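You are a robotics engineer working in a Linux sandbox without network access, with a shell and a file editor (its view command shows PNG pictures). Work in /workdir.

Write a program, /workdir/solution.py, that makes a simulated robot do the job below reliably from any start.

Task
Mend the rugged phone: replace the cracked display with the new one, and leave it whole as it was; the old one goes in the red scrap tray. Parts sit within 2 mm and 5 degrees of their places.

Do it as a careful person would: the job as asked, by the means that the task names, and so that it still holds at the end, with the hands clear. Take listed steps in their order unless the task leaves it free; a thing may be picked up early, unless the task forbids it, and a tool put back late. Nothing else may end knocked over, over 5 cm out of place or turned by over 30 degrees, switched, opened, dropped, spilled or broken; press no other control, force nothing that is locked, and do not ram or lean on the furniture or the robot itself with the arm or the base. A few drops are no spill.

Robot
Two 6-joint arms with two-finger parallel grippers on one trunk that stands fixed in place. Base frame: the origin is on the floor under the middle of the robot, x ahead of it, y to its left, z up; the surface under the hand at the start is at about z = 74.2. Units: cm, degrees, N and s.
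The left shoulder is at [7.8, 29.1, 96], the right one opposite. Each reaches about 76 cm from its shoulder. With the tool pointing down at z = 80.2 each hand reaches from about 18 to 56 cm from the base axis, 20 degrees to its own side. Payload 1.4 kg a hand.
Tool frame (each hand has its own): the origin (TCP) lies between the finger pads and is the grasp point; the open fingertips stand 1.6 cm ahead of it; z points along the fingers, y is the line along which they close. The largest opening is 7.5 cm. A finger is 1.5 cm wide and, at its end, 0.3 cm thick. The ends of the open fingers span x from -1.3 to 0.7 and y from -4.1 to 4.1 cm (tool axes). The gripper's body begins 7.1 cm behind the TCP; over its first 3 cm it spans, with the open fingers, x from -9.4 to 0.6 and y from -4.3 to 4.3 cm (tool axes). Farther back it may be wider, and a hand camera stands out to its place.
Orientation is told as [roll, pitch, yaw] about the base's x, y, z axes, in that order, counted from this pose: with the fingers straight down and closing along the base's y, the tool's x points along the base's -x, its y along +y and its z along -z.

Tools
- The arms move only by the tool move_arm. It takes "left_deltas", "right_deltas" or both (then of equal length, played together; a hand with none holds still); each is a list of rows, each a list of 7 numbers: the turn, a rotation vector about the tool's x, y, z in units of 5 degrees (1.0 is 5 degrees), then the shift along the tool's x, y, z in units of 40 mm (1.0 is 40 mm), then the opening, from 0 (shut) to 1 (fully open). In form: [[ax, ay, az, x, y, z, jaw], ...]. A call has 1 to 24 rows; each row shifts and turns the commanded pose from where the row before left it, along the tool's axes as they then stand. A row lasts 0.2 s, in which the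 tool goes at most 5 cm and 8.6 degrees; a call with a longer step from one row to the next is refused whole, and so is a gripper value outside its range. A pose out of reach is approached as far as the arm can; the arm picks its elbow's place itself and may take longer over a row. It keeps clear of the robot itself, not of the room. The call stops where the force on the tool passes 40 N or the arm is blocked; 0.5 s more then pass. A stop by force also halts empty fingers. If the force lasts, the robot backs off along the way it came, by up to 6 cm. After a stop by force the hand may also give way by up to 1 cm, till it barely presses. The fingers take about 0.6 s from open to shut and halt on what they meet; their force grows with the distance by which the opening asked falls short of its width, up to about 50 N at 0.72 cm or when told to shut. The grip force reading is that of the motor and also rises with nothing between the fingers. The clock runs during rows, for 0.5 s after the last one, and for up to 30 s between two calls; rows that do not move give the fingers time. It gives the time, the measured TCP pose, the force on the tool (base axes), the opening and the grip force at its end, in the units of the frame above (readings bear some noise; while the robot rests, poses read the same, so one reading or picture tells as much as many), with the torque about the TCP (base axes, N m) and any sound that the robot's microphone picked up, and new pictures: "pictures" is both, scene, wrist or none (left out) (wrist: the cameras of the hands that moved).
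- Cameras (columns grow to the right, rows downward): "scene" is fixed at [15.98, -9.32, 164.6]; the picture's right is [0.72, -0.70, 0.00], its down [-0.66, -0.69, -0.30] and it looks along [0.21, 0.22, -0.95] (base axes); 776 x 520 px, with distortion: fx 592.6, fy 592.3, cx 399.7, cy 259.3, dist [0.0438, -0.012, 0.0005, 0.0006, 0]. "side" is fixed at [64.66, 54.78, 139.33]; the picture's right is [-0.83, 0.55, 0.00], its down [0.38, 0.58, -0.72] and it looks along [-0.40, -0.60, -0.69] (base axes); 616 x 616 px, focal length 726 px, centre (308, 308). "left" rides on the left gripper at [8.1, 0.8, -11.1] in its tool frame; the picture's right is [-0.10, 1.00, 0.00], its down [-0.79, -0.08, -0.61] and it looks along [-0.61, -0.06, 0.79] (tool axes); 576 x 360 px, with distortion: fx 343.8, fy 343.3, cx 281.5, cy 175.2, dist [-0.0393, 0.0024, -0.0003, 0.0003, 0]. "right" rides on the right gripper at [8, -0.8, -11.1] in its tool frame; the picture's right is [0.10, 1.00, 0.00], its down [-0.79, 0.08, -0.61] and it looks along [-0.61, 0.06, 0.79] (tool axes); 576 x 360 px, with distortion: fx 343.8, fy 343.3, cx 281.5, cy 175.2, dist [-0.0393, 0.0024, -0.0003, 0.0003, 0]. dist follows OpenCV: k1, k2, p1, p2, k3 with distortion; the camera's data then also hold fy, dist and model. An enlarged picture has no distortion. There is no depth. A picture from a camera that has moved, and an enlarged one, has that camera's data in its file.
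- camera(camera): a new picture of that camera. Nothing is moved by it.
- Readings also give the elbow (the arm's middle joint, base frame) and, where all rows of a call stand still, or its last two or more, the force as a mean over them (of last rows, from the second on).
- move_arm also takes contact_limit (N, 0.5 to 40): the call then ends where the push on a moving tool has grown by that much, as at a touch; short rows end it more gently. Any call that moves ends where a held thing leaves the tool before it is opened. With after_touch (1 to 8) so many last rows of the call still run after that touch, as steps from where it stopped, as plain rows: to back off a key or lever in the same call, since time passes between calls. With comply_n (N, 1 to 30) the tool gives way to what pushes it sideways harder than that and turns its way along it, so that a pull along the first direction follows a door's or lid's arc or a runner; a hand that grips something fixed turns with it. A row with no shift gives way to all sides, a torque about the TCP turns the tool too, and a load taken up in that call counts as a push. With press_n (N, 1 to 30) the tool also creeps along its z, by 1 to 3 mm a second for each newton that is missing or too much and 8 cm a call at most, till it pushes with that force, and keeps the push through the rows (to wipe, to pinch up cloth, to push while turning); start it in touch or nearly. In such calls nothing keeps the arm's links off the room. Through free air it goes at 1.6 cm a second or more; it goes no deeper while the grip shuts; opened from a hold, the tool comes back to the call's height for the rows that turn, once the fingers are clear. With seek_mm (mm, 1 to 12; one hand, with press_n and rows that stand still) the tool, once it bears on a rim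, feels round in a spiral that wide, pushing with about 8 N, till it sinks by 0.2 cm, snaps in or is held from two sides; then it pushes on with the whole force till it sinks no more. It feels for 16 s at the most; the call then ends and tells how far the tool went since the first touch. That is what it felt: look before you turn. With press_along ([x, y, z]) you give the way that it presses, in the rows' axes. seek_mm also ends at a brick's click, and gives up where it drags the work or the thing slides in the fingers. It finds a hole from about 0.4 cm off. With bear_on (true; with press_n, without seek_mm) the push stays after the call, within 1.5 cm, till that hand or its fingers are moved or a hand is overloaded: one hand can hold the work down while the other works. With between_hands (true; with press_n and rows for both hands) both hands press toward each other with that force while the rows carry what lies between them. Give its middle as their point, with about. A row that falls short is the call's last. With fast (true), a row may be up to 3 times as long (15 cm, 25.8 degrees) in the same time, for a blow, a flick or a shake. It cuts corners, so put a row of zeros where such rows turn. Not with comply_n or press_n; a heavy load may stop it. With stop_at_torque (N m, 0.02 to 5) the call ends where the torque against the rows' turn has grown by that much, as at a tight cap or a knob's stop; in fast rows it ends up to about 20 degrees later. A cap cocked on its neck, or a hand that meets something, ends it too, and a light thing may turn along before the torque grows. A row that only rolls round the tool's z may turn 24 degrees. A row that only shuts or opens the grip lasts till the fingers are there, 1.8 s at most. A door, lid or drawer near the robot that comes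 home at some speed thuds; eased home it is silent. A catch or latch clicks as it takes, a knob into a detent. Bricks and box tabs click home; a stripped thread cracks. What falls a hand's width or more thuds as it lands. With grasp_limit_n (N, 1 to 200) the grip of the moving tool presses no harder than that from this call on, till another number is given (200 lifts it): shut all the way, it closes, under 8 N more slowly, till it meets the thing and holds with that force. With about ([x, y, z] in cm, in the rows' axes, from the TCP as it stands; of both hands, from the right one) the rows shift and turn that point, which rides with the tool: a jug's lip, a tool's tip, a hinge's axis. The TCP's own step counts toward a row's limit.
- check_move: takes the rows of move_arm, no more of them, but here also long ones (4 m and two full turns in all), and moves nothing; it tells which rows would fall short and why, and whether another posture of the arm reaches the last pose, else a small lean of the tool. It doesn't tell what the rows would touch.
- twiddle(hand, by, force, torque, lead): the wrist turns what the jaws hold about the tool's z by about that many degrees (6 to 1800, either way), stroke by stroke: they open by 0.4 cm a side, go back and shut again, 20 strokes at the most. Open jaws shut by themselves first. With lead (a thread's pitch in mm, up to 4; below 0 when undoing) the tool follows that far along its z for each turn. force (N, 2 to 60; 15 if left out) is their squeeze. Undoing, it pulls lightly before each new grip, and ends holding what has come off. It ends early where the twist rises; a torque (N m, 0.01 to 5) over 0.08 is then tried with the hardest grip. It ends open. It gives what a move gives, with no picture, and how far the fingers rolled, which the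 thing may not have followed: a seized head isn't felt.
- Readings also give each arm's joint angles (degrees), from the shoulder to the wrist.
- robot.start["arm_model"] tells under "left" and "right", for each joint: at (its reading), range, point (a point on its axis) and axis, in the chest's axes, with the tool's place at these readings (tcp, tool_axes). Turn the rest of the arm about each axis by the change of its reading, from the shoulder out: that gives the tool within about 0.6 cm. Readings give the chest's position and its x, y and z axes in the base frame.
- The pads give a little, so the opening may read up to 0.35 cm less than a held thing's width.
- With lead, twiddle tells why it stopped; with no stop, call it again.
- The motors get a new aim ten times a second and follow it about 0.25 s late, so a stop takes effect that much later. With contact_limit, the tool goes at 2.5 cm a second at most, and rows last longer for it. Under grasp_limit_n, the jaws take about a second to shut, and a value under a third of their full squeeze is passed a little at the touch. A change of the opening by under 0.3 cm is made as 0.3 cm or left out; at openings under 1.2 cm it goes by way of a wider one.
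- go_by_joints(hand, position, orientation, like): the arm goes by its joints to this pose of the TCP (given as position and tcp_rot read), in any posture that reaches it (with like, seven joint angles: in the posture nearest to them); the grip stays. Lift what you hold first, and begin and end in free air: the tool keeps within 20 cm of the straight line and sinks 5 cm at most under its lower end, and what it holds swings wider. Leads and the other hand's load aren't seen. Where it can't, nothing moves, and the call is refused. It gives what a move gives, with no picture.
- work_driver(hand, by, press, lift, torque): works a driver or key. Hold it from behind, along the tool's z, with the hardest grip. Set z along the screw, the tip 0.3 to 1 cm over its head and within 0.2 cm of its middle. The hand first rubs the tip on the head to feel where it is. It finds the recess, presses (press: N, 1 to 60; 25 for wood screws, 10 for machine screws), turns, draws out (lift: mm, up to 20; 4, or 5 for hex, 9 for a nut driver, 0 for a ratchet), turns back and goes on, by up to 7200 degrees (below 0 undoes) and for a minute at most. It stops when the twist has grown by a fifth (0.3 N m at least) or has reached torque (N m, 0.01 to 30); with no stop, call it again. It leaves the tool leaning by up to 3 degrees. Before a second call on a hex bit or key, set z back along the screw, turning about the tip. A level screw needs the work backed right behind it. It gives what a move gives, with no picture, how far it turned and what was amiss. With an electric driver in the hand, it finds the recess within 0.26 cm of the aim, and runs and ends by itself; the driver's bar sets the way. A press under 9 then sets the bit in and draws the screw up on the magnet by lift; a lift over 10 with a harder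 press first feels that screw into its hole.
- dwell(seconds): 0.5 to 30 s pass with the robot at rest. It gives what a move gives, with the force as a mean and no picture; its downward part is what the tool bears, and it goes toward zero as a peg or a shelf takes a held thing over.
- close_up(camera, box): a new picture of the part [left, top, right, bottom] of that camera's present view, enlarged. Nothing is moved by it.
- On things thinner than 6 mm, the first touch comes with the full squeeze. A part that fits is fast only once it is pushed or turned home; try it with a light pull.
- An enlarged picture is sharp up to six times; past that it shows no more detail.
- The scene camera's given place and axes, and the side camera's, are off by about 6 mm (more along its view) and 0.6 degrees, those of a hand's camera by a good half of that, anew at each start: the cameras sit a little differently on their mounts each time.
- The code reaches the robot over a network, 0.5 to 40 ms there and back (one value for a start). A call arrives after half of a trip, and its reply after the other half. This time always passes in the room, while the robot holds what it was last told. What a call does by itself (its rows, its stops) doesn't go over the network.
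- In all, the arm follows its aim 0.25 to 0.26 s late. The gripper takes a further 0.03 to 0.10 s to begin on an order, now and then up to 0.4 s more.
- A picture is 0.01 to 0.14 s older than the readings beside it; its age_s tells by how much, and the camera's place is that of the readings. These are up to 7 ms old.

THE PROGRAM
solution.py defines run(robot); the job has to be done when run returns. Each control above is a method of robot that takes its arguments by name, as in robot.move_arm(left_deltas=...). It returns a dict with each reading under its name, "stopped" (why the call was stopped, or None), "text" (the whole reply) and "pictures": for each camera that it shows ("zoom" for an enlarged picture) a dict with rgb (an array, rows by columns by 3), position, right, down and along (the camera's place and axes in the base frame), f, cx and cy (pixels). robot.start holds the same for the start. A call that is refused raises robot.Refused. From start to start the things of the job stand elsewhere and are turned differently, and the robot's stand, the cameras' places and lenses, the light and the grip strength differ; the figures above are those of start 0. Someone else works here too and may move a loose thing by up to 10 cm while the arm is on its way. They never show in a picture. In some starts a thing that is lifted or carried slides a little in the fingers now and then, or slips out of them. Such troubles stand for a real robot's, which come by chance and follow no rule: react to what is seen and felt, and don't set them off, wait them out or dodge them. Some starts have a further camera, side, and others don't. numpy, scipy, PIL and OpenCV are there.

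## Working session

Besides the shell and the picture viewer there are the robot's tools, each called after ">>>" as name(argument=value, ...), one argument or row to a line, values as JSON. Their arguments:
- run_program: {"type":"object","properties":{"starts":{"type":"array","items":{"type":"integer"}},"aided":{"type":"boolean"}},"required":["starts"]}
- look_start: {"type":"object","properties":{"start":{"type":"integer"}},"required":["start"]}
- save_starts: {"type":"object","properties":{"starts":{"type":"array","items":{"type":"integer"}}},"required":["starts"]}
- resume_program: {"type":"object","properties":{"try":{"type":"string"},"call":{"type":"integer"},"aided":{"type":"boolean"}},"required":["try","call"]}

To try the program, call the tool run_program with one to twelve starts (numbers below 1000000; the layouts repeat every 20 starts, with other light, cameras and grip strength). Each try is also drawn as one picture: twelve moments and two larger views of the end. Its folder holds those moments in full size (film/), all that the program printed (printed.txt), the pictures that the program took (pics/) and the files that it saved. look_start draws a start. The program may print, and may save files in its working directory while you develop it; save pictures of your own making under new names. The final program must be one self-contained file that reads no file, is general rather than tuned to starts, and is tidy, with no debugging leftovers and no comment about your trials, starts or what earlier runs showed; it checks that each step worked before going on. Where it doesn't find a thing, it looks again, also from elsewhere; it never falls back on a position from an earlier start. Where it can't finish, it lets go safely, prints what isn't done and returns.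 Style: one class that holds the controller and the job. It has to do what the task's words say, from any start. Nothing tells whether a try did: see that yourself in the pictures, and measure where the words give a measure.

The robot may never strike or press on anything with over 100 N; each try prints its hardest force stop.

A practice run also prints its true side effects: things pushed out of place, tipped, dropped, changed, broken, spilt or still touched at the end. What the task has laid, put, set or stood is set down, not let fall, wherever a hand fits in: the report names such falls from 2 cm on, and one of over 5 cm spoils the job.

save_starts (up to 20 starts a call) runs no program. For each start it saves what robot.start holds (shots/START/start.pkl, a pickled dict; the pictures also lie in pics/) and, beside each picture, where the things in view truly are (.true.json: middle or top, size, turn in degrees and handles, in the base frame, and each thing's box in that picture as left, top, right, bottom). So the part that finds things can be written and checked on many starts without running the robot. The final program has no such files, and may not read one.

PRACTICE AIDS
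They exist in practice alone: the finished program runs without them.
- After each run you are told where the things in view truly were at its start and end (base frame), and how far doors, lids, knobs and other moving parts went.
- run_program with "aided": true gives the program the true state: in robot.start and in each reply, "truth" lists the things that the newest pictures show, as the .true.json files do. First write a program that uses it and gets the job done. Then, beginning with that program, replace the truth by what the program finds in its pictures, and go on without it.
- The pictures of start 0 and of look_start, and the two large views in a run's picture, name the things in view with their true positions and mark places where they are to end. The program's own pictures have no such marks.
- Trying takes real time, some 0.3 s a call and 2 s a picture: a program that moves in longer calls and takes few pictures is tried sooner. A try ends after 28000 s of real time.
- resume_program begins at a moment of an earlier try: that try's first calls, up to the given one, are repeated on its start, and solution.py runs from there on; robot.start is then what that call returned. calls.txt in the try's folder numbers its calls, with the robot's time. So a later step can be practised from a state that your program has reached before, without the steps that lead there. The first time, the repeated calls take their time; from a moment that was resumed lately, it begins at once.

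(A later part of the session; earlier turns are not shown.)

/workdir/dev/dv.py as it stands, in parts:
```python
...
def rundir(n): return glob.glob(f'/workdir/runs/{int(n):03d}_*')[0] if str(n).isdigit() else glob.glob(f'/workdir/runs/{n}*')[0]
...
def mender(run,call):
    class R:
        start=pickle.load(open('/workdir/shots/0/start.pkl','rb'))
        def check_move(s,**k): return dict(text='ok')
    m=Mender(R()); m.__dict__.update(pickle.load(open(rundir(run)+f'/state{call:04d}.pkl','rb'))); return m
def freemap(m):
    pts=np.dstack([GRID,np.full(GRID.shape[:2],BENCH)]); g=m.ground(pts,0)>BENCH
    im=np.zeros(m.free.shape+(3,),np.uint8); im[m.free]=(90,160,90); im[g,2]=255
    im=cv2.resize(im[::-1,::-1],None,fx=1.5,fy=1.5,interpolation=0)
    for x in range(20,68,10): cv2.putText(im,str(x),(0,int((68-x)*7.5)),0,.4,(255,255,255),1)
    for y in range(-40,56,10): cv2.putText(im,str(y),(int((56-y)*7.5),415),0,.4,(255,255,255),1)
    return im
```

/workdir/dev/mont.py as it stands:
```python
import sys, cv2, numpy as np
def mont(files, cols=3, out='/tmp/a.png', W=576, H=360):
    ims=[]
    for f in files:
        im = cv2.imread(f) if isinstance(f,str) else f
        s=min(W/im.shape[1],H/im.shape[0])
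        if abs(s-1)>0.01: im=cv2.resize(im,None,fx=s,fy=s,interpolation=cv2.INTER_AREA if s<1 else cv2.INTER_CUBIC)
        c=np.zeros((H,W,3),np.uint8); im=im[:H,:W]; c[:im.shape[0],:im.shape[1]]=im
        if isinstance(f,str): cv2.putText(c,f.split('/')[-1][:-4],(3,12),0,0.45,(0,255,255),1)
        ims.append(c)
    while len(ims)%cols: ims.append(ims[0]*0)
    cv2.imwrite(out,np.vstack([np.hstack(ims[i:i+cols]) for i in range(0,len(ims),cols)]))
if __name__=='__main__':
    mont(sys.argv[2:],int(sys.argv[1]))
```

```bash
cd /workdir; grep -v "see [lr] .*[0-9]$" runs/041_start22/dev.txt | cut -c1-200 | head -90; echo; cat runs/041_start32/dev.txt | cut -c1-200 | sed -n 40,110p
```

```text
[0] ===== find_phone t=0
[6]    see s fixt:290/0.91 grey:61/0.98 oran:69/0.57 beze:322/1.00 fixtu[-0.04 -0.02  0.2   0.16 -0.34  0.72]
[6]   seek fixture [43.44  0.57 74.2   0.72]
[6] ===== find_others t=6
[8]    see s tray:237/0.94 tray[ 1.32 -1.07 -2.43 -1.49  2.18 -0.2 ]
[8]   seek tray [ 43.97 -22.08  74.2   -0.23]
[10]    see s new:208/1.00 new d[ 0.37 -0.15 -0.38  0.12 -1.51 -1.64]
[10]   seek new display [42.06 20.15 75.3  20.86]
[10] ===== get_ready right t=6
[14]   calibrate right [ 0.06 -0.24 14.37]
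[16] ===== get_ready left t=19
[20]   calibrate left [-0.14 -0.37 13.91]
[24]    see l fixt:122/0.99 grey:42/0.98 oran:57/0.98 beze:268/0.98 near:11/0.00 far:5/0.80 slack[ 0.97 -1.78 -0.23  2.46 -1.22  2.4 ]
[24] ===== keep_room t=29
[25] CHECK right hand would fall short: row 2, 3 (row 2: the arm would meet the other arm; short by 2.7 cm and 0.0 degrees; no clear posture reaches the last pose from here; it does with the tool turn
[26] CHECK right hand would fall short: row 1, 2, 3 (row 1: the arm would meet the other arm; short by 6.7 cm and 11.0 degrees; no clear posture reaches the last pose from here; it does with the tool 
[27] CHECK right hand would fall short: row 2, 3 (row 2: the arm would meet the other arm; short by 2.2 cm and 0.0 degrees; no clear posture reaches the last pose from here; it does with the tool turn
[28] CHECK right hand would fall short: row 2, 3 (row 2: the arm would meet the other arm; short by 2.7 cm and 0.0 degrees; no clear posture reaches the last pose from here; it does with the tool turn
[29] CHECK right hand would fall short: row 1, 2, 3 (row 1: the arm would meet the other arm; short by 9.9 cm and 10.0 degrees; no clear posture reaches the last pose from here; it does with the tool 
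[30] CHECK right hand would fall short: row 1, 2, 3 (row 1: the arm would meet the other arm; short by 7.9 cm and 10.0 degrees; no clear posture reaches the last pose from here; it does with the tool 
[31] CHECK right hand would fall short: row 1, 2, 3 (row 1: the arm would meet the other arm; short by 6.1 cm and 12.0 degrees; no clear posture reaches the last pose from here; it does with the tool 
[32] CHECK right hand would fall short: row 1, 2, 3 (row 1: the arm would meet the other arm; short by 4.9 cm and 7.0 degrees; no clear posture reaches the last pose from here; it does with the tool t
[33] CHECK right hand would fall short: row 1, 2, 3 (row 1: the arm would meet the other arm; short by 8.4 cm and 15.0 degrees; no clear posture reaches the last pose from here; it does with the tool 
[34] CHECK right hand would fall short: row 2, 3 (row 2: the arm would meet the other arm; short by 2.7 cm and 0.0 degrees; no clear posture reaches the last pose from here; it does with the tool turn
[35] CHECK right hand would fall short: row 2, 3 (row 2: the arm would meet the other arm; short by 3.3 cm and 0.0 degrees; no clear posture reaches the last pose from here; it does with the tool turn
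[36] CHECK right hand would fall short: row 2, 3 (row 2: the arm would meet the other arm; short by 2.2 cm and 0.0 degrees; no clear posture reaches the last pose from here; it does with the tool turn
[37] CHECK right hand would fall short: row 1, 2, 3 (row 1: the arm would meet the other arm; short by 6.7 cm and 7.0 degrees; no clear posture reaches the last pose from here; it does with the tool t
[38] CHECK right hand would fall short: row 1, 2, 3 (row 1: the arm would meet the other arm; short by 6.7 cm and 11.0 degrees; no clear posture reaches the last pose from here; it does with the tool 
[39] CHECK right hand would fall short: row 1, 2, 3 (row 1: the arm would meet the other arm; short by 6.7 cm and 7.0 degrees; no clear posture reaches the last pose from here; it does with the tool t
[40] CHECK right hand would fall short: row 1, 2, 3 (row 1: the arm would meet the other arm; short by 6.6 cm and 7.0 degrees; no clear posture reaches the last pose from here; it does with the tool t
[41] CHECK right hand would fall short: row 1, 2, 3 (row 1: the arm would meet the other arm; short by 9.9 cm and 10.0 degrees; no clear posture reaches the last pose from here; it does with the tool 
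[42] CHECK right hand would fall short: row 1, 2, 3 (row 1: the arm would meet the other arm; short by 9.3 cm and 13.0 degrees; no clear posture reaches the last pose from here; it does with the tool 
[43] CHECK right hand would fall short: row 1, 2, 3 (row 1: the arm would meet the other arm; short by 3.8 cm and 4.0 degrees; no clear posture reaches the last pose from here; it does with the tool t
[44] CHECK right hand would fall short: row 1, 2, 3 (row 1: the arm would meet the other arm; short by 8.2 cm and 7.0 degrees; no clear posture reaches the last pose from here; it does with the tool t
[45] =====  grey bumper t=29
[46] CHECK right hand would fall short: row 1, 2, 3 (row 1: the arm would meet the other arm; short by 7.9 cm and 10.0 degrees; no clear posture reaches the last pose from here; it does with the tool 
[47] CHECK right hand would fall short: row 2, 3 (row 2: the arm would meet the other arm; short by 2.7 cm and 0.0 degrees; no clear posture reaches the last pose from here; it does with the tool turn
[48] CHECK right hand would fall short: row 2, 3 (row 2: the arm would meet the other arm; short by 2.7 cm and 0.0 degrees; no clear posture reaches the last pose from here; it does with the tool turn
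[49] CHECK right hand would fall short: row 1, 2, 3 (row 1: the arm would meet the other arm; short by 6.7 cm and 11.0 degrees; no clear posture reaches the last pose from here; it does with the tool 
[50] CHECK right hand would fall short: row 2, 3 (row 2: the arm would meet the other arm; short by 2.2 cm and 0.0 degrees; no clear posture reaches the last pose from here; it does with the tool turn
[51] CHECK right hand would fall short: row 1, 2, 3 (row 1: the arm would meet the other arm; short by 6.1 cm and 12.0 degrees; no clear posture reaches the last pose from here; it does with the tool 
[52] CHECK right hand would fall short: row 1, 2, 3 (row 1: the arm would meet the other arm; short by 4.9 cm and 7.0 degrees; no clear posture reaches the last pose from here; it does with the tool t
[57]    see l fixt:219/1.00 body:11/0.82 grey:75/1.00 beze:201/0.99 slack[-0.   -0.14 -0.46  0.64 -0.31 -1.01]
[59]    see l fixt:205/1.00 body:11/0.82 grey:74/1.00 beze:168/0.99 slack[ 0.08  0.03  0.15 -0.06  0.25  0.06]
[62]    see l fixt:136/1.00 body:11/0.36 grey:48/0.96 beze:52/0.98 slack[ 0.02  0.01 -0.01  0.18 -0.03  0.04]
[64]   grip w=6.53
[64]   grasp grey bumper w=6.53 lean 20 held [-0.01 -0.   -0.06 -0.17 -0.09  0.  ]
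[65]   grip w=0.0
[68]    see r fixt:94/0.40 body:23/1.00 oran:75/0.01 beze:123/0.85 crac:26/1.00 slack[  0.95   1.63  -0.97   0.    -4.63 -11.31]
[70]    see r fixt:52/0.00 body:32/0.03 oran:56/0.00 beze:169/0.04 crac:42/0.00 slack[ 0.15 -0.33 -0.18  0.15  0.03  1.18]
[70]    see r body:17/0.41 oran:66/0.00 beze:154/0.14 crac:35/0.26 slack[ 0.94 -2.82  0.12  0.99 -0.64  2.82]
[70] TROUBLE in see_phone the phone does not look as expected to the right hand
[82]    see l fixt:201/1.00 body:11/0.00 grey:50/0.90 oran:35/0.80 beze:290/0.93 far:1/1.00 slack[-0.12 -0.04 -0.26  0.1   0.24 -0.74]
[84]    see l fixt:236/0.98 body:11/0.09 grey:73/0.67 beze:203/0.99 slack[ 0.02  0.1   0.16 -0.07 -0.18 -0.01]
[90]    see l fixt:176/0.98 body:11/0.00 grey:70/0.63 beze:95/1.00 slack[ 0.04  0.01 -0.01 -0.12  0.07  0.01]
[92]   grip w=6.53
[92]   grasp grey bumper w=6.53 lean 30 held [ 0.01  0.   -0.04 -0.22  0.07  0.  ]
[93]   grip w=0.0
[96]    see r fixt:71/0.97 body:28/0.93 oran:48/0.65 beze:196/0.99 far:2/0.50 crac:39/0.97 slack[ 0.46  0.28 -0.37 -0.82 -4.73 -5.28]
[98]    see r fixt:73/0.89 body:34/0.91 oran:36/1.00 beze:185/0.99 crac:36/0.97 slack[ 0.03  0.51 -0.03 -0.38 -0.39 -0.05]
[102]   hold_down tip [2.45 0.55 2.66] want [2.72 0.6  2.95] F [3.1, -1.9, 13.3]
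[103] HEARD pop
[108]    see l fixt:188/0.97 body:59/0.80 oran:73/0.86 beze:213/0.92 far:1/1.00 crac:3/0.67 slack[-0.2  -0.11 -0.12  0.26 -0.24 -0.15]
[119]    see l grey:75/0.88 grey [ 0.08  0.04  0.2   0.04 -0.01  0.59]
[119]   lay grey bumper [43.2  11.2  74.2   0.72] -> [43.02 11.39 74.4   1.4 ]
[119] =====  orange bumper t=129
[124]    see l fixt:59/0.98 oran:74/1.00 beze:115/0.97 slack[-0.24 -0.13  0.33 -0.48 -0.43  1.2 ]
[126]    see l fixt:61/0.98 oran:72/0.99 beze:124/0.98 slack[ 0.09  0.03  0.02 -0.15 -0.03 -0.1 ]
[134]    see l fixt:56/1.00 oran:65/0.95 beze:167/0.86 slack[-0.12 -0.06 -0.21  0.11 -0.21  0.04]
[140]   grip w=6.53
[140]   grasp orange bumper w=6.53 lean 15 held [ 0.16 -0.   -0.08 -0.3  -0.43 -0.  ]
[141]   grip w=0.0
[144]    see r fixt:157/0.97 body:43/0.98 beze:209/1.00 crac:29/1.00 slack[ 1.64  0.17 -2.39 -5.26  1.08 -4.17]
[146]    see r fixt:99/0.99 body:39/1.00 beze:245/0.99 crac:7/0.86 slack[ 0.17 -0.03 -0.17 -0.4   0.69  0.43]
[148]   hold_down tip [0.31 0.99 2.85] want [-0.01  0.6   2.95] F [0.2, 0.3, 8.3]
[149] HEARD pop
[154]    see l fixt:72/1.00 beze:165/0.99 far:11/1.00 slack[-0.06  0.11 -0.01  0.43 -0.1  -0.12]
[165]    see l oran:80/0.99 orang[ 0.08  0.02 -0.14  0.05  0.04 -1.12]
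[165]   lay orange bumper [47.4  11.8  74.2   0.72] -> [47.62 11.81 74.06 -0.07]
[165] =====  bezel t=186
[172]    see l fixt:214/1.00 body:59/0.86 beze:402/0.99 far:1/0.00 crac:3/0.67 slack[ 0.32  0.1  -0.22 -0.07  0.79 -0.97]
[174]    see l fixt:253/1.00 body:58/0.84 beze:416/0.99 far:2/0.00 crac:3/1.00 slack[ 0.12  0.07  0.12 -0.04  0.19  0.05]
[181]    see l fixt:203/0.99 body:58/0.81 beze:367/0.99 far:1/0.00 crac:3/0.33 slack[-0.02 -0.17 -0.08  0.2  -0.21  0.07]
[183]   grip w=5.91
[183]   grasp bezel w=5.91 lean 30 held [-0.   -0.    0.05  0.24 -0.46 -0.  ]
[184]   grip w=0.0
[187]    see r fixt:103/0.50 body:87/0.69 crac:28/0.93 slack[ 0.76  0.76 -0.47 -4.69 -3.94 -9.83]
[189]    see r fixt:71/0.00 body:105/0.88 crac:40/0.88 slack[ 0.38 -1.57  1.08 -2.1  -2.05  3.67]
[193]   hold_down tip [2.41 0.77 3.8 ] want [2.7  0.58 2.95] F [3.9, -1.0, 13.4]
[194] HEARD pop

[83]   grasp orange bumper w=6.54 lean 15 held [-0.13  0.   -0.    0.29 -0.14  0.  ]
[84]   grip w=0.0
[88]    see r fixt:94/0.98 body:36/0.92 beze:194/1.00 crac:53/1.00 slack[ 1.06 -0.11  1.04 -0.35  0.68  3.32]
[90]    see r fixt:25/1.00 body:45/0.87 beze:101/1.00 crac:18/0.94 slack[-0.08 -0.26  0.16  0.26  0.2  -0.19]
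[92]   hold_down tip [0.17 0.92 2.84] want [-0.01  0.6   2.95] F [-1.0, -0.8, 7.1]
[93] HEARD pop
[99]    see l fixt:75/0.97 beze:176/0.98 slack[-0.01 -0.03 -0.08  0.02 -0.48 -0.07]
[110]    see l oran:77/1.00 orang[ 0.07 -0.06 -0.14 -0.03  0.07 -0.11]
[110]   lay orange bumper [34.8  16.   74.2   0.35] -> [34.68 16.07 74.06  0.27]
[110] =====  bezel t=159
[111] CHECK right hand would fall short: row 2, 3 (row 2: the arm would meet the other arm; short by 4.1 cm and 0.0 degrees; no clear posture reaches the last pose from here; it does with the tool tur
[112] CHECK right hand would fall short: row 2, 3 (row 2: the arm would meet the other arm; short by 6.6 cm and 0.0 degrees; no clear posture reaches the last pose from here; it does with the tool tur
[118]    see l fixt:84/1.00 beze:191/0.97 far:11/1.00 slack[ 0.07  0.1   0.11 -0.09  0.3  -0.04]
[118]    see l beze:191/0.97
[120]    see l fixt:81/0.98 beze:204/0.98 slack[ 0.12 -0.03 -0.   -0.14  0.12  0.05]
[120]    see l beze:205/0.98
[132]    see l fixt:67/0.97 beze:224/0.98 slack[-0.08 -0.02 -0.14  0.07 -0.19  0.11]
[132]    see l beze:226/0.99
[135]   grip w=5.9
[135]   grasp bezel w=5.9 lean 10 held [ 0.2  -0.    0.07 -0.12 -0.16  0.  ]
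[136]   grip w=0.0
[139]    see r fixt:103/0.92 body:78/0.81 crac:40/1.00 slack[-0.31  0.99  1.21  1.77 -1.5   2.13]
[141]    see r fixt:83/0.93 body:51/0.78 slack[ 0.07  0.05 -0.26 -0.73  1.05  0.92]
[143]   hold_down tip [-2.27  0.84  2.84] want [-2.71  0.59  2.95] F [-0.3, -0.1, 6.3]
[152]    see l fixt:75/0.68 body:121/0.01 far:82/0.41 crac:12/0.08 slack[ 1.29 -0.23 -0.49 -0.72 -3.06  0.73]
[152]    see l fixt:75/0.68 body:121/0.01 far:82/0.41 crac:12/0.08 slack[ 1.29 -0.23 -0.49 -0.72 -3.06  0.73]
[152] TROUBLE in see_phone the phone does not look as expected to the left hand
[169] HEARD pop
[178]    see l beze:208/0.99 bezel[ 0.12  0.04  0.03 -0.37 -0.52 -0.81]
[178]   lay bezel [43.2   3.4  74.2   0.35] -> [43.16  3.56 74.23 -0.77]
[178] =====  near bracket t=243
[182]    see l fixt:158/0.78 body:241/0.00 near:53/0.00 crac:23/0.00 slack[ 0.05  0.19  0.09  0.07 -0.11 -0.12] near [ 0. -0.  0.  0.  0.  0.]
[182]    see l fixt:158/0.78 body:241/0.00 near:53/0.00 crac:23/0.00 slack[ 0.05  0.19  0.09  0.07 -0.11 -0.12] near [ 0. -0.  0.  0.  0.  0.]
[182] TROUBLE in see_phone the phone does not look as expected to the left hand
[187]    see l fixt:150/0.80 body:217/0.00 near:53/0.00 crac:23/0.00 slack[ 0.08  0.12  0.14 -0.07 -0.12  0.03] near [ 0. -0.  0.  0.  0.  0.]
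[187]    see l fixt:150/0.80 body:217/0.00 near:53/0.00 crac:23/0.00 slack[ 0.08  0.12  0.14 -0.07 -0.12  0.03] near [ 0. -0.  0.  0.  0. -0.]
[187] TROUBLE in see_phone the phone does not look as expected to the left hand
[193]    see l fixt:149/0.80 body:205/0.00 near:52/0.00 crac:23/0.00 slack[ 0.11  0.14  0.16  0.04 -0.06  0.07] near [0. 0. 0. 0. 0. 0.]
[193]    see l fixt:149/0.81 body:205/0.00 near:52/0.00 crac:23/0.00 slack[ 0.12  0.14  0.16  0.03 -0.12  0.06] near [ 0. -0.  0. -0.  0.  0.]
[193] TROUBLE in see_phone the phone does not look as expected to the left hand
[199]    see l fixt:152/0.79 body:187/0.00 near:53/0.00 crac:23/0.00 slack[ 0.12  0.19  0.16 -0.13 -0.14  0.02] near [0. 0. 0. 0. 0. 0.]
[199]    see l fixt:152/0.79 body:187/0.00 near:53/0.00 crac:23/0.00 slack[ 0.12  0.19  0.16 -0.13 -0.14  0.02] near [0. 0. 0. 0. 0. 0.]
[199] TROUBLE in see_phone the phone does not look as expected to the left hand
[205]    see l fixt:149/0.80 body:179/0.00 near:52/0.00 crac:23/0.00 slack[ 0.08  0.21  0.17 -0.11 -0.19  0.03] near [ 0. -0.  0.  0.  0. -0.]
[205]    see l fixt:149/0.80 body:179/0.00 near:52/0.00 crac:23/0.00 slack[ 0.08  0.21  0.17 -0.11 -0.2   0.03] near [0. 0. 0. 0. 0. 0.]
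[205] TROUBLE in see_phone the phone does not look as expected to the left hand
[211]    see l fixt:150/0.79 body:187/0.00 near:52/0.00 crac:23/0.00 slack[ 0.05  0.26  0.15 -0.07 -0.   -0.08] near [ 0.  0.  0.  0. -0.  0.]
[211]    see l fixt:150/0.79 body:187/0.00 near:52/0.00 crac:23/0.00 slack[ 0.05  0.26  0.15 -0.07  0.   -0.08] near [ 0. -0.  0.  0.  0.  0.]
[211] TROUBLE in see_phone the phone does not look as expected to the left hand
[211] ===== withdraw t=277
```

View /workdir/runs/041_start32/film.png

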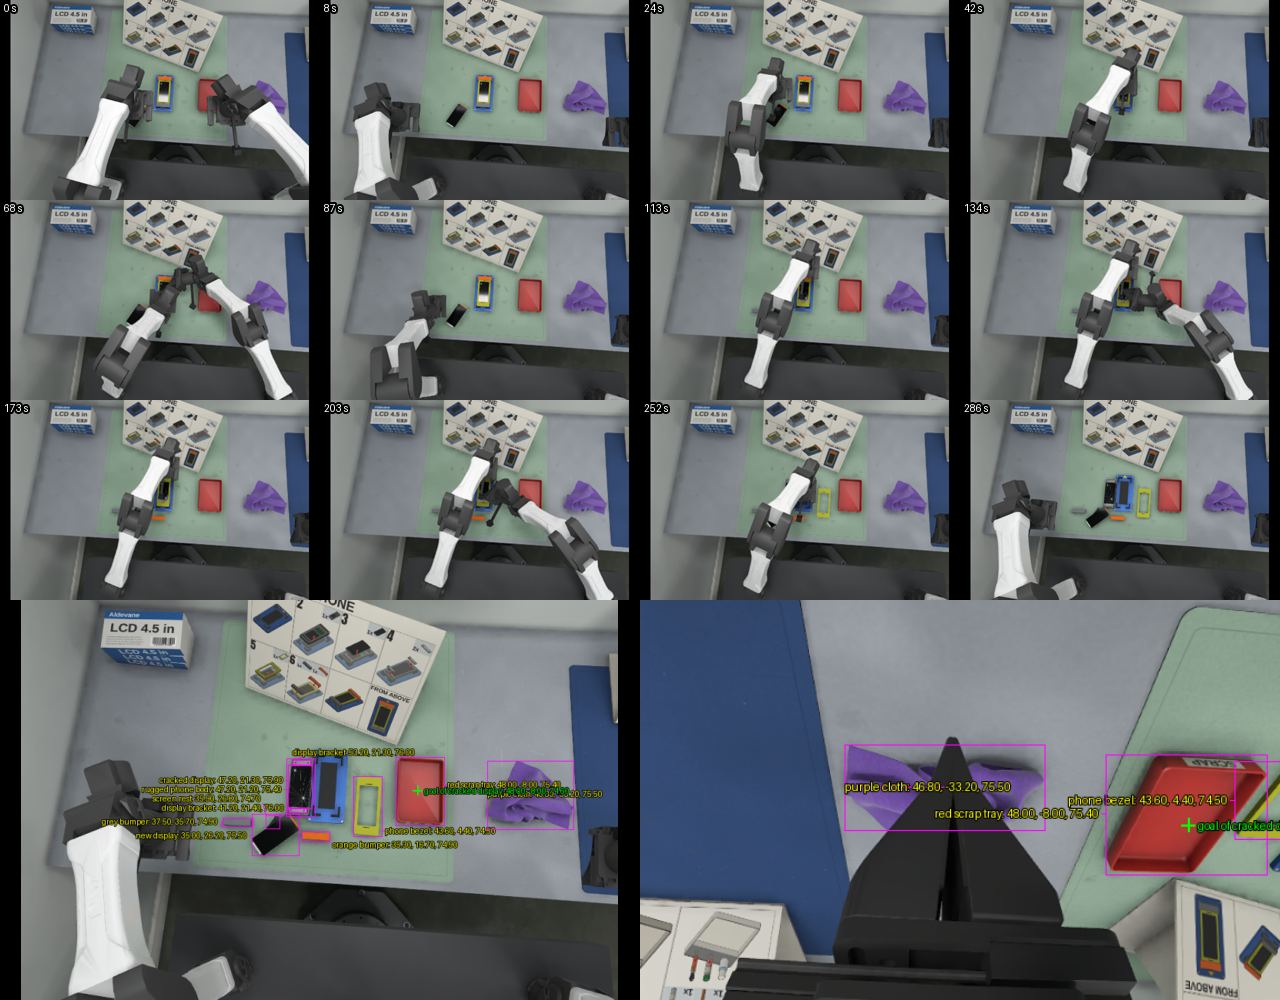

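```bash
cd /workdir; cat dev/r.py; sed -i 's/def rundir(n): .*/def rundir(n): return glob.glob(f"\/workdir\/runs\/{int(n):03d}_*")[0] if str(n).isdigit() else f"\/workdir\/runs\/{int(n.split(\x27:\x27)[0]):03d}_start{n.split(\x27:\x27)[1]}"/' dev/dv.py; python3 dev/r.py 41:32 141 152; grep -h "hold_down\|HEARD pop\|grasp .*\(bumper\|bezel\)" runs/041_*/dev.txt | cut -c1-150
```

```text
import sys,pickle,glob,numpy as np
np.set_printoptions(precision=2,suppress=True,linewidth=200)
d=glob.glob(f'/workdir/runs/{int(sys.argv[1]):03d}_*')[0]
L=pickle.load(open(d+'/log.pkl','rb'))['calls']
for l in L:
    if int(sys.argv[2])<=l['n']<=int(sys.argv[3]):
        r=l['rep']; kw=l['kw']; k=[x for x in kw if x.endswith('deltas')]
        s=''
        for x in k: a=np.array(kw[x]); s+=f"{x[0]}{len(a)} sum{a[:,:6].sum(0)*[5,5,5,4,4,4]}"
        print(l['n'],r['time_s'],s or list(kw),r['stopped'] or '')
        for h in (sys.argv[4:] or ['left','right']): print('     ',h[0],r[h+'_position'],r[h+'_tcp_rot'],'F',r[h+'_ft_force'],'w',r[h+'_gripper_width'],r[h+'_gripper_force'])
[64]   grasp grey bumper w=6.53 lean 20 held [-0.01 -0.   -0.06 -0.17 -0.09  0.  ]
[92]   grasp grey bumper w=6.53 lean 30 held [ 0.01  0.   -0.04 -0.22  0.07  0.  ]
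[102]   hold_down tip [2.45 0.55 2.66] want [2.72 0.6  2.95] F [3.1, -1.9, 13.3]
[103] HEARD pop
[140]   grasp orange bumper w=6.53 lean 15 held [ 0.16 -0.   -0.08 -0.3  -0.43 -0.  ]
[148]   hold_down tip [0.31 0.99 2.85] want [-0.01  0.6   2.95] F [0.2, 0.3, 8.3]
[149] HEARD pop
[183]   grasp bezel w=5.91 lean 30 held [-0.   -0.    0.05  0.24 -0.46 -0.  ]
[193]   hold_down tip [2.41 0.77 3.8 ] want [2.7  0.58 2.95] F [3.9, -1.0, 13.4]
[194] HEARD pop
[39]   grasp grey bumper w=6.52 lean 30 held [-0.04  0.    0.05  0.19  0.05 -0.  ]
[47]   hold_down tip [2.3  0.51 2.54] want [2.73 0.59 2.95] F [6.7, 0.9, 13.8]
[48] HEARD pop
[88]   grasp orange bumper w=6.52 lean 20 held [-0.22  0.   -0.46 -0.07  0.46  0.  ]
[96] HEARD pop
[96]   hold_down tip [0.62 0.95 3.19] want [-0.01  0.59  2.95] F [-2.8, -2.3, 4.2]
[128]   grasp bezel w=5.9 lean 30 held [ 0.02 -0.   -0.02 -0.11  0.21  0.  ]
[135] HEARD pop
[135]   hold_down tip [2.61 0.69 2.83] want [2.67 0.63 2.95] F [0.4, -0.9, 3.7]
[851]   grasp bezel w=5.9 lean 20 held [-0.04  0.   -0.06 -0.12  0.14  0.  ]
[912]   grasp orange bumper w=6.34 lean 25 held [-0.06  0.   -0.06  0.33 -0.26 -0.  ]
[962]   grasp grey bumper w=6.34 lean 0 held [-0.14  0.    0.01 -0.07  0.06 -0.  ]
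[40]   grasp grey bumper w=6.53 lean 30 held [-0.06  0.    0.   -0.01  0.04  0.  ]
[48]   hold_down tip [2.7  0.49 2.67] want [2.73 0.6  2.95] F [2.8, -0.6, 12.1]
[49] HEARD pop
[83]   grasp orange bumper w=6.56 lean 15 held [ 0.01  0.   -0.02  0.26 -0.01 -0.  ]
[92]   hold_down tip [0.35 0.98 2.91] want [-0.    0.6   2.95] F [0.1, -0.5, 6.1]
[93] HEARD pop
[128]   grasp bezel w=5.91 lean 30 held [-0.05 -0.   -0.03 -0.22  0.46 -0.  ]
[136]   hold_down tip [2.75 0.79 2.7 ] want [2.69 0.58 2.95] F [-0.3, -0.8, 11.3]
[138] HEARD pop
[40]   grasp grey bumper w=6.53 lean 30 held [ 0.13  0.    0.05 -0.47 -0.63 -0.  ]
[49] HEARD pop
[49]   hold_down tip [0.22 0.81 2.69] want [0.03 0.6  2.95] F [4.2, -1.0, 8.7]
[83]   grasp orange bumper w=6.54 lean 15 held [-0.13  0.   -0.    0.29 -0.14  0.  ]
[92]   hold_down tip [0.17 0.92 2.84] want [-0.01  0.6   2.95] F [-1.0, -0.8, 7.1]
[93] HEARD pop
[135]   grasp bezel w=5.9 lean 10 held [ 0.2  -0.    0.07 -0.12 -0.16  0.  ]
[143]   hold_down tip [-2.27  0.84  2.84] want [-2.71  0.59  2.95] F [-0.3, -0.1, 6.3]
[169] HEARD popTraceback (most recent call last):
  File "/workdir/dev/r.py", line 3, in <module>
    d=glob.glob(f'/workdir/runs/{int(sys.argv[1]):03d}_*')[0]
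                                 ~~~^^^^^^^^^^^^^
ValueError: invalid literal for int() with base 10: '41:32'
```

```bash
cd /workdir; sed -i "s|^d=glob.*|a=sys.argv[1].split(':'); d=glob.glob(f'/workdir/runs/{int(a[0]):03d}_start'+(a[1] if a[1:] else '*'))[0]|" dev/r.py; python3 dev/r.py 41:32 141 152; python3 dev/r.py 41:22 189 196;  python3 dev/r.py 41:31 134 140
```

```text
142 196.1 r8 sum[-0.37  2.05  1.67  0.15 -3.31  2.05] 
      l [53.72, 14.39, 78.45] [2.9, -9.9, -3.3] F [-0.7, 0.2, -0.3] w 5.9 26.0
      r [45.33, 14.97, 78.48] [45.2, -5.3, -30.3] F [0.7, -0.4, 2.5] w 0.0 32.4
143 197.6 r5 sum[10.32  0.06 -1.07  0.9  -5.34  0.99] 
      l [53.72, 14.39, 78.45] [2.9, -9.9, -3.3] F [-0.8, -0.1, -2.1] w 5.9 25.6
      r [45.26, 14.87, 78.22] [44.7, -5.7, -30.2] F [-0.3, -0.1, 6.3] w 0.0 32.4
144 199.0 l4 sum[-0.12 -2.09 -0.09 -1.15  0.1  -2.51] 
      l [53.78, 14.53, 78.56] [2.9, -10.0, -3.2] F [-1.3, 1.0, -3.2] w 5.9 26.1
      r [45.26, 14.86, 78.2] [44.7, -5.7, -30.2] F [-0.7, -0.9, 8.5] w 0.0 32.6
145 200.7 l6 sum[ 0.62  0.17  0.   -0.03 -0.16 -0.51] 
      l [53.75, 14.51, 78.61] [2.9, -9.9, -3.2] F [-1.7, 0.0, -4.9] w 5.9 25.7
      r [45.27, 14.86, 78.21] [44.7, -5.7, -30.2] F [-0.9, -0.2, 7.7] w 0.0 32.3
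146 202.8 l8 sum[ 0.   -0.   -0.   -0.1   0.03 -0.59] 
      l [53.73, 14.49, 78.82] [2.9, -9.8, -3.2] F [-1.1, 1.0, -8.0] w 5.9 25.7
      r [45.24, 14.89, 78.23] [44.8, -5.6, -30.1] F [-1.2, -2.4, 11.6] w 0.0 32.8
147 205.4 l10 sum[-0.   -0.   -0.   -0.11  0.04 -0.69] 
      l [53.63, 14.48, 79.5] [3.0, -9.3, -3.3] F [-2.3, 1.5, -8.4] w 5.9 25.2
      r [45.07, 14.99, 78.36] [45.1, -4.9, -29.6] F [-2.9, -3.7, 12.4] w 0.0 32.1
148 206.3 r2 sum[-13.34  -0.36  -0.4   -1.2    8.08  -2.82] 
      l [53.63, 14.47, 79.7] [3.0, -9.2, -3.3] F [-0.5, 0.2, -5.4] w 5.9 25.4
      r [45.29, 15.0, 78.78] [45.8, -4.5, -29.6] F [0.6, -0.6, 1.9] w 0.0 33.0
149 209.1 r11 sum[  1.22  -0.26  -0.17  -0.28   1.23 -11.73] 
      l [53.56, 14.46, 80.16] [3.0, -9.2, -3.2] F [-0.1, 0.2, -4.8] w 5.9 25.5
      r [41.65, 9.46, 87.13] [44.1, -5.3, -30.6] F [3.6, 3.9, -0.8] w 0.0 32.4
150 213.0 r17 sum[ 43.59  12.26 -24.65  -1.33 -38.49 -23.72] 
      l [53.63, 14.43, 80.27] [3.0, -9.4, -3.2] F [-0.3, -0.4, -4.5] w 5.9 25.6
      r [27.9, -34.73, 94.39] [-0.9, -1.0, -3.9] F [0.0, 0.5, -1.7] w 0.0 32.3
151 214.5 l5 sum[-0.72  0.33 -0.02 -0.07  0.21 -0.82] 
      l [53.66, 14.56, 81.25] [3.3, -9.2, -3.2] F [-1.2, 1.4, -4.2] w 5.9 25.6
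      r [27.88, -34.8, 94.42] [-1.0, -0.9, -3.5] F [0.4, 0.5, -2.2] w 0.0 32.7
190 216.4 r2 sum[-1.   -2.91  3.66  0.51 -1.92 -0.  ] 
      l [35.81, -1.46, 79.1] [-3.4, -31.0, 0.1] F [0.7, -1.0, 0.7] w 5.91 24.7
      r [45.8, -0.71, 79.7] [50.2, -15.8, 22.6] F [5.8, 2.1, -1.8] w 0.0 0.1
191 217.3 r2 sum[-0.64  1.81  2.96  1.76 -1.76  1.74] 
      l [35.81, -1.46, 79.1] [-3.4, -31.0, 0.1] F [-0.1, -1.1, 0.3] w 5.91 24.8
      r [45.79, -0.44, 79.46] [51.3, -16.0, 22.0] F [0.0, -0.5, 2.6] w 0.0 0.1
192 219.5 r8 sum[ 1.05 -1.01 -2.35 -0.26 -2.28  1.77] 
      l [35.81, -1.46, 79.1] [-3.4, -31.0, 0.2] F [1.2, -0.9, -0.1] w 5.91 24.5
      r [45.51, -0.16, 78.43] [53.6, -15.0, 21.7] F [-7.6, -5.5, 7.6] w 0.0 0.0
193 221.6 r8 sum[ 7.53  6.46  3.53  4.25 -3.26  1.68] 
      l [35.81, -1.46, 79.09] [-3.4, -31.1, 0.2] F [1.3, -0.8, 0.3] w 5.91 24.8
      r [45.43, -0.16, 78.03] [53.2, -14.7, 22.0] F [3.9, -1.0, 13.4] w 0.0 0.1
194 222.9 l4 sum[ 0.99 -1.81 -0.15 -1.81 -0.64 -1.59] 
      l [36.0, -1.56, 79.82] [-3.6, -31.5, 0.3] F [0.6, -0.4, -3.3] w 5.91 24.6
      r [45.42, -0.16, 78.02] [53.2, -14.7, 22.0] F [1.6, -1.7, 15.2] w 0.0 0.1
195 223.8 r2 sum[-9.5  -5.85 -2.52 -4.44  5.41 -3.61] 
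      l [36.01, -1.55, 79.84] [-3.6, -31.5, 0.3] F [0.2, -0.5, -3.0] w 5.91 24.7
      r [45.52, -0.15, 78.72] [53.9, -15.0, 21.6] F [-5.6, -2.4, 1.4] w 0.0 0.1
196 226.4 r10 sum[  1.69  -2.22  -2.96  -2.81   2.96 -11.08] 
      l [36.02, -1.58, 79.93] [-3.6, -31.5, 0.3] F [-0.2, 0.1, -2.2] w 5.91 24.5
      r [47.48, -6.57, 85.82] [51.5, -15.7, 22.0] F [-0.2, 0.1, -2.7] w 0.0 0.1
135 191.5 r8 sum[-2.38 -0.41 -0.92 -0.71 -1.3   1.45] 
      l [36.74, 9.85, 78.25] [4.1, -29.8, -5.3] F [1.4, -1.7, -1.8] w 5.91 26.4
      r [45.48, 9.36, 79.32] [48.0, -4.5, 9.1] F [-7.3, -3.3, 3.2] w 0.03 0.0
136 193.5 r7 sum[10.63  3.59  2.76  3.26 -5.6   2.62] 
      l [36.74, 9.85, 78.25] [4.1, -29.8, -5.3] F [2.9, -0.8, 0.5] w 5.91 26.4
      r [45.39, 9.4, 78.88] [47.2, -4.6, 9.2] F [-0.3, -0.8, 11.3] w 0.0 0.1
137 194.8 l4 sum[ 0.85 -1.35 -0.69 -1.56 -0.3  -1.39] 
      l [36.81, 9.89, 78.3] [4.0, -29.8, -5.1] F [2.9, -1.8, -8.2] w 5.91 26.4
      r [45.39, 9.4, 78.86] [47.2, -4.6, 9.2] F [0.0, -1.7, 13.3] w 0.0 0.0
138 196.5 l6 sum[-0.   -0.    0.   -0.25  0.03 -0.44] 
      l [36.81, 9.84, 79.41] [3.9, -30.0, -5.1] F [0.4, -0.1, -3.9] w 5.91 26.7
      r [45.39, 9.4, 78.86] [47.2, -4.6, 9.2] F [0.5, -2.7, 13.4] w 0.0 0.1
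139 197.4 r2 sum[-10.33  -3.96  -3.88  -3.15   6.5   -4.05] 
      l [36.8, 9.84, 79.44] [3.9, -30.0, -5.1] F [0.3, -0.1, -3.3] w 5.91 26.2
      r [45.41, 9.46, 79.39] [48.0, -4.6, 9.3] F [1.2, -2.1, 2.2] w 0.03 0.0
140 200.1 r11 sum[ -0.47  -0.74  -0.4   -0.61   2.9  -12.06] 
      l [36.82, 9.83, 79.52] [3.8, -30.1, -5.1] F [-0.2, 0.6, -2.3] w 5.91 25.9
      r [46.09, 2.72, 87.28] [46.1, -3.9, 8.5] F [2.1, 0.6, -1.2] w 0.05 0.1
```

```bash
cd /workdir; sed -n '/=====  bezel/,$p' runs/041_start22/dev.txt | cut -c1-200 | sed -n 14,50p; echo; sed -n '/=====  bezel/,$p' runs/041_start31/dev.txt | cut -c1-200 | grep -v CHECK | head -50; python3 - <<'EOF'
import sys; sys.path.insert(0,'/workdir/dev')
from dv import *
import os
ims=[]
for r in('41:22','41:31','41:27'):
    d=rundir(r); st=sorted(glob.glob(d+'/state*.pkl')); print([s[-8:-4] for s in st])
    for s in (st[4],st[7],st[8]):
        ims.append(freemap(mender(r,int(s[-8:-4]))))
mont(ims,3,W=600,H=336)
EOF
```

```text
[194] HEARD pop
[199]    see l fixt:166/0.98 body:191/0.90 near:48/0.85 far:39/0.92 crac:69/0.39 slack[-0.13  0.01 -0.13 -0.02  0.12 -0.07]
[230] TROUBLE in park there is no room for the bezel
[269] TROUBLE in park there is no room for the bezel
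[308] TROUBLE in park there is no room for the bezel
[347] TROUBLE in park there is no room for the bezel
[386] TROUBLE in park there is no room for the bezel
[425] TROUBLE in park there is no room for the bezel
[425] ===== withdraw t=696
[464] TROUBLE in park there is no room for the bezel
[495]    see l beze:439/0.95 bezel[ 0.07 -0.1   0.09 -0.54  0.33 -0.17]
[495]   lay bezel [ 43.2  -10.4   74.2    0.72] -> [ 43.4  -10.74  74.29   0.46]

[110] =====  bezel t=160
[116]    see l fixt:209/1.00 body:57/0.84 beze:419/0.95 crac:2/1.00 slack[ 0.18  0.29  0.18 -0.26  0.17  0.07]
[116]    see l beze:419/0.95
[118]    see l fixt:258/1.00 body:57/0.84 beze:415/0.99 crac:3/1.00 slack[-0.04  0.07  0.01 -0.28  0.07 -0.17]
[118]    see l beze:416/0.99
[125]    see l fixt:235/0.99 body:58/0.79 beze:411/0.99 far:1/0.00 crac:3/0.67 slack[-0.05 -0.06 -0.    0.15 -0.2   0.04]
[125]    see l beze:411/0.99
[128]   grip w=5.91
[128]   grasp bezel w=5.91 lean 30 held [-0.05 -0.   -0.03 -0.22  0.46 -0.  ]
[129]   grip w=0.05
[132]    see r fixt:93/0.99 body:22/0.91 crac:29/1.00 slack[ 0.93 -0.05 -1.35 -1.46 -1.37  4.85]
[134]    see r fixt:79/0.97 body:35/0.94 crac:40/1.00 slack[-0.01  0.08 -0.05 -0.5   0.42  0.02]
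[136]   hold_down tip [2.75 0.79 2.7 ] want [2.69 0.58 2.95] F [-0.3, -0.8, 11.3]
[138] HEARD pop
[143]    see l fixt:159/0.94 body:230/0.92 near:48/0.94 far:37/0.92 crac:54/0.13 slack[-0.03 -0.06 -0.01  0.1   0.07 -0.02]
[165] TROUBLE in park there is no room for the bezel
[194] TROUBLE in park there is no room for the bezel
[223] TROUBLE in park there is no room for the bezel
[252] TROUBLE in park there is no room for the bezel
[281] TROUBLE in park there is no room for the bezel
[310] TROUBLE in park there is no room for the bezel
[310] ===== withdraw t=458
[340] TROUBLE in park there is no room for the bezel
[370] TROUBLE in park there is no room for the bezel
[384]    see l beze:402/0.97 bezel[-0.1   0.01  0.15  0.02 -0.01  0.66]
[384]   lay bezel [43.36 10.87 76.61  0.55] -> [43.34 10.82 76.76  0.97]
['0000', '0006', '0010', '0016', '0024', '0045', '0119', '0165', '0425']
['0000', '0006', '0010', '0016', '0024', '0025', '0065', '0110', '0310']
['0000', '0006', '0010', '0016', '0023', '0024', '0064', '0113', '0180', '0206', '0247', '0286', '0315', '0629', '0834', '0894', '0940', '0986']
```

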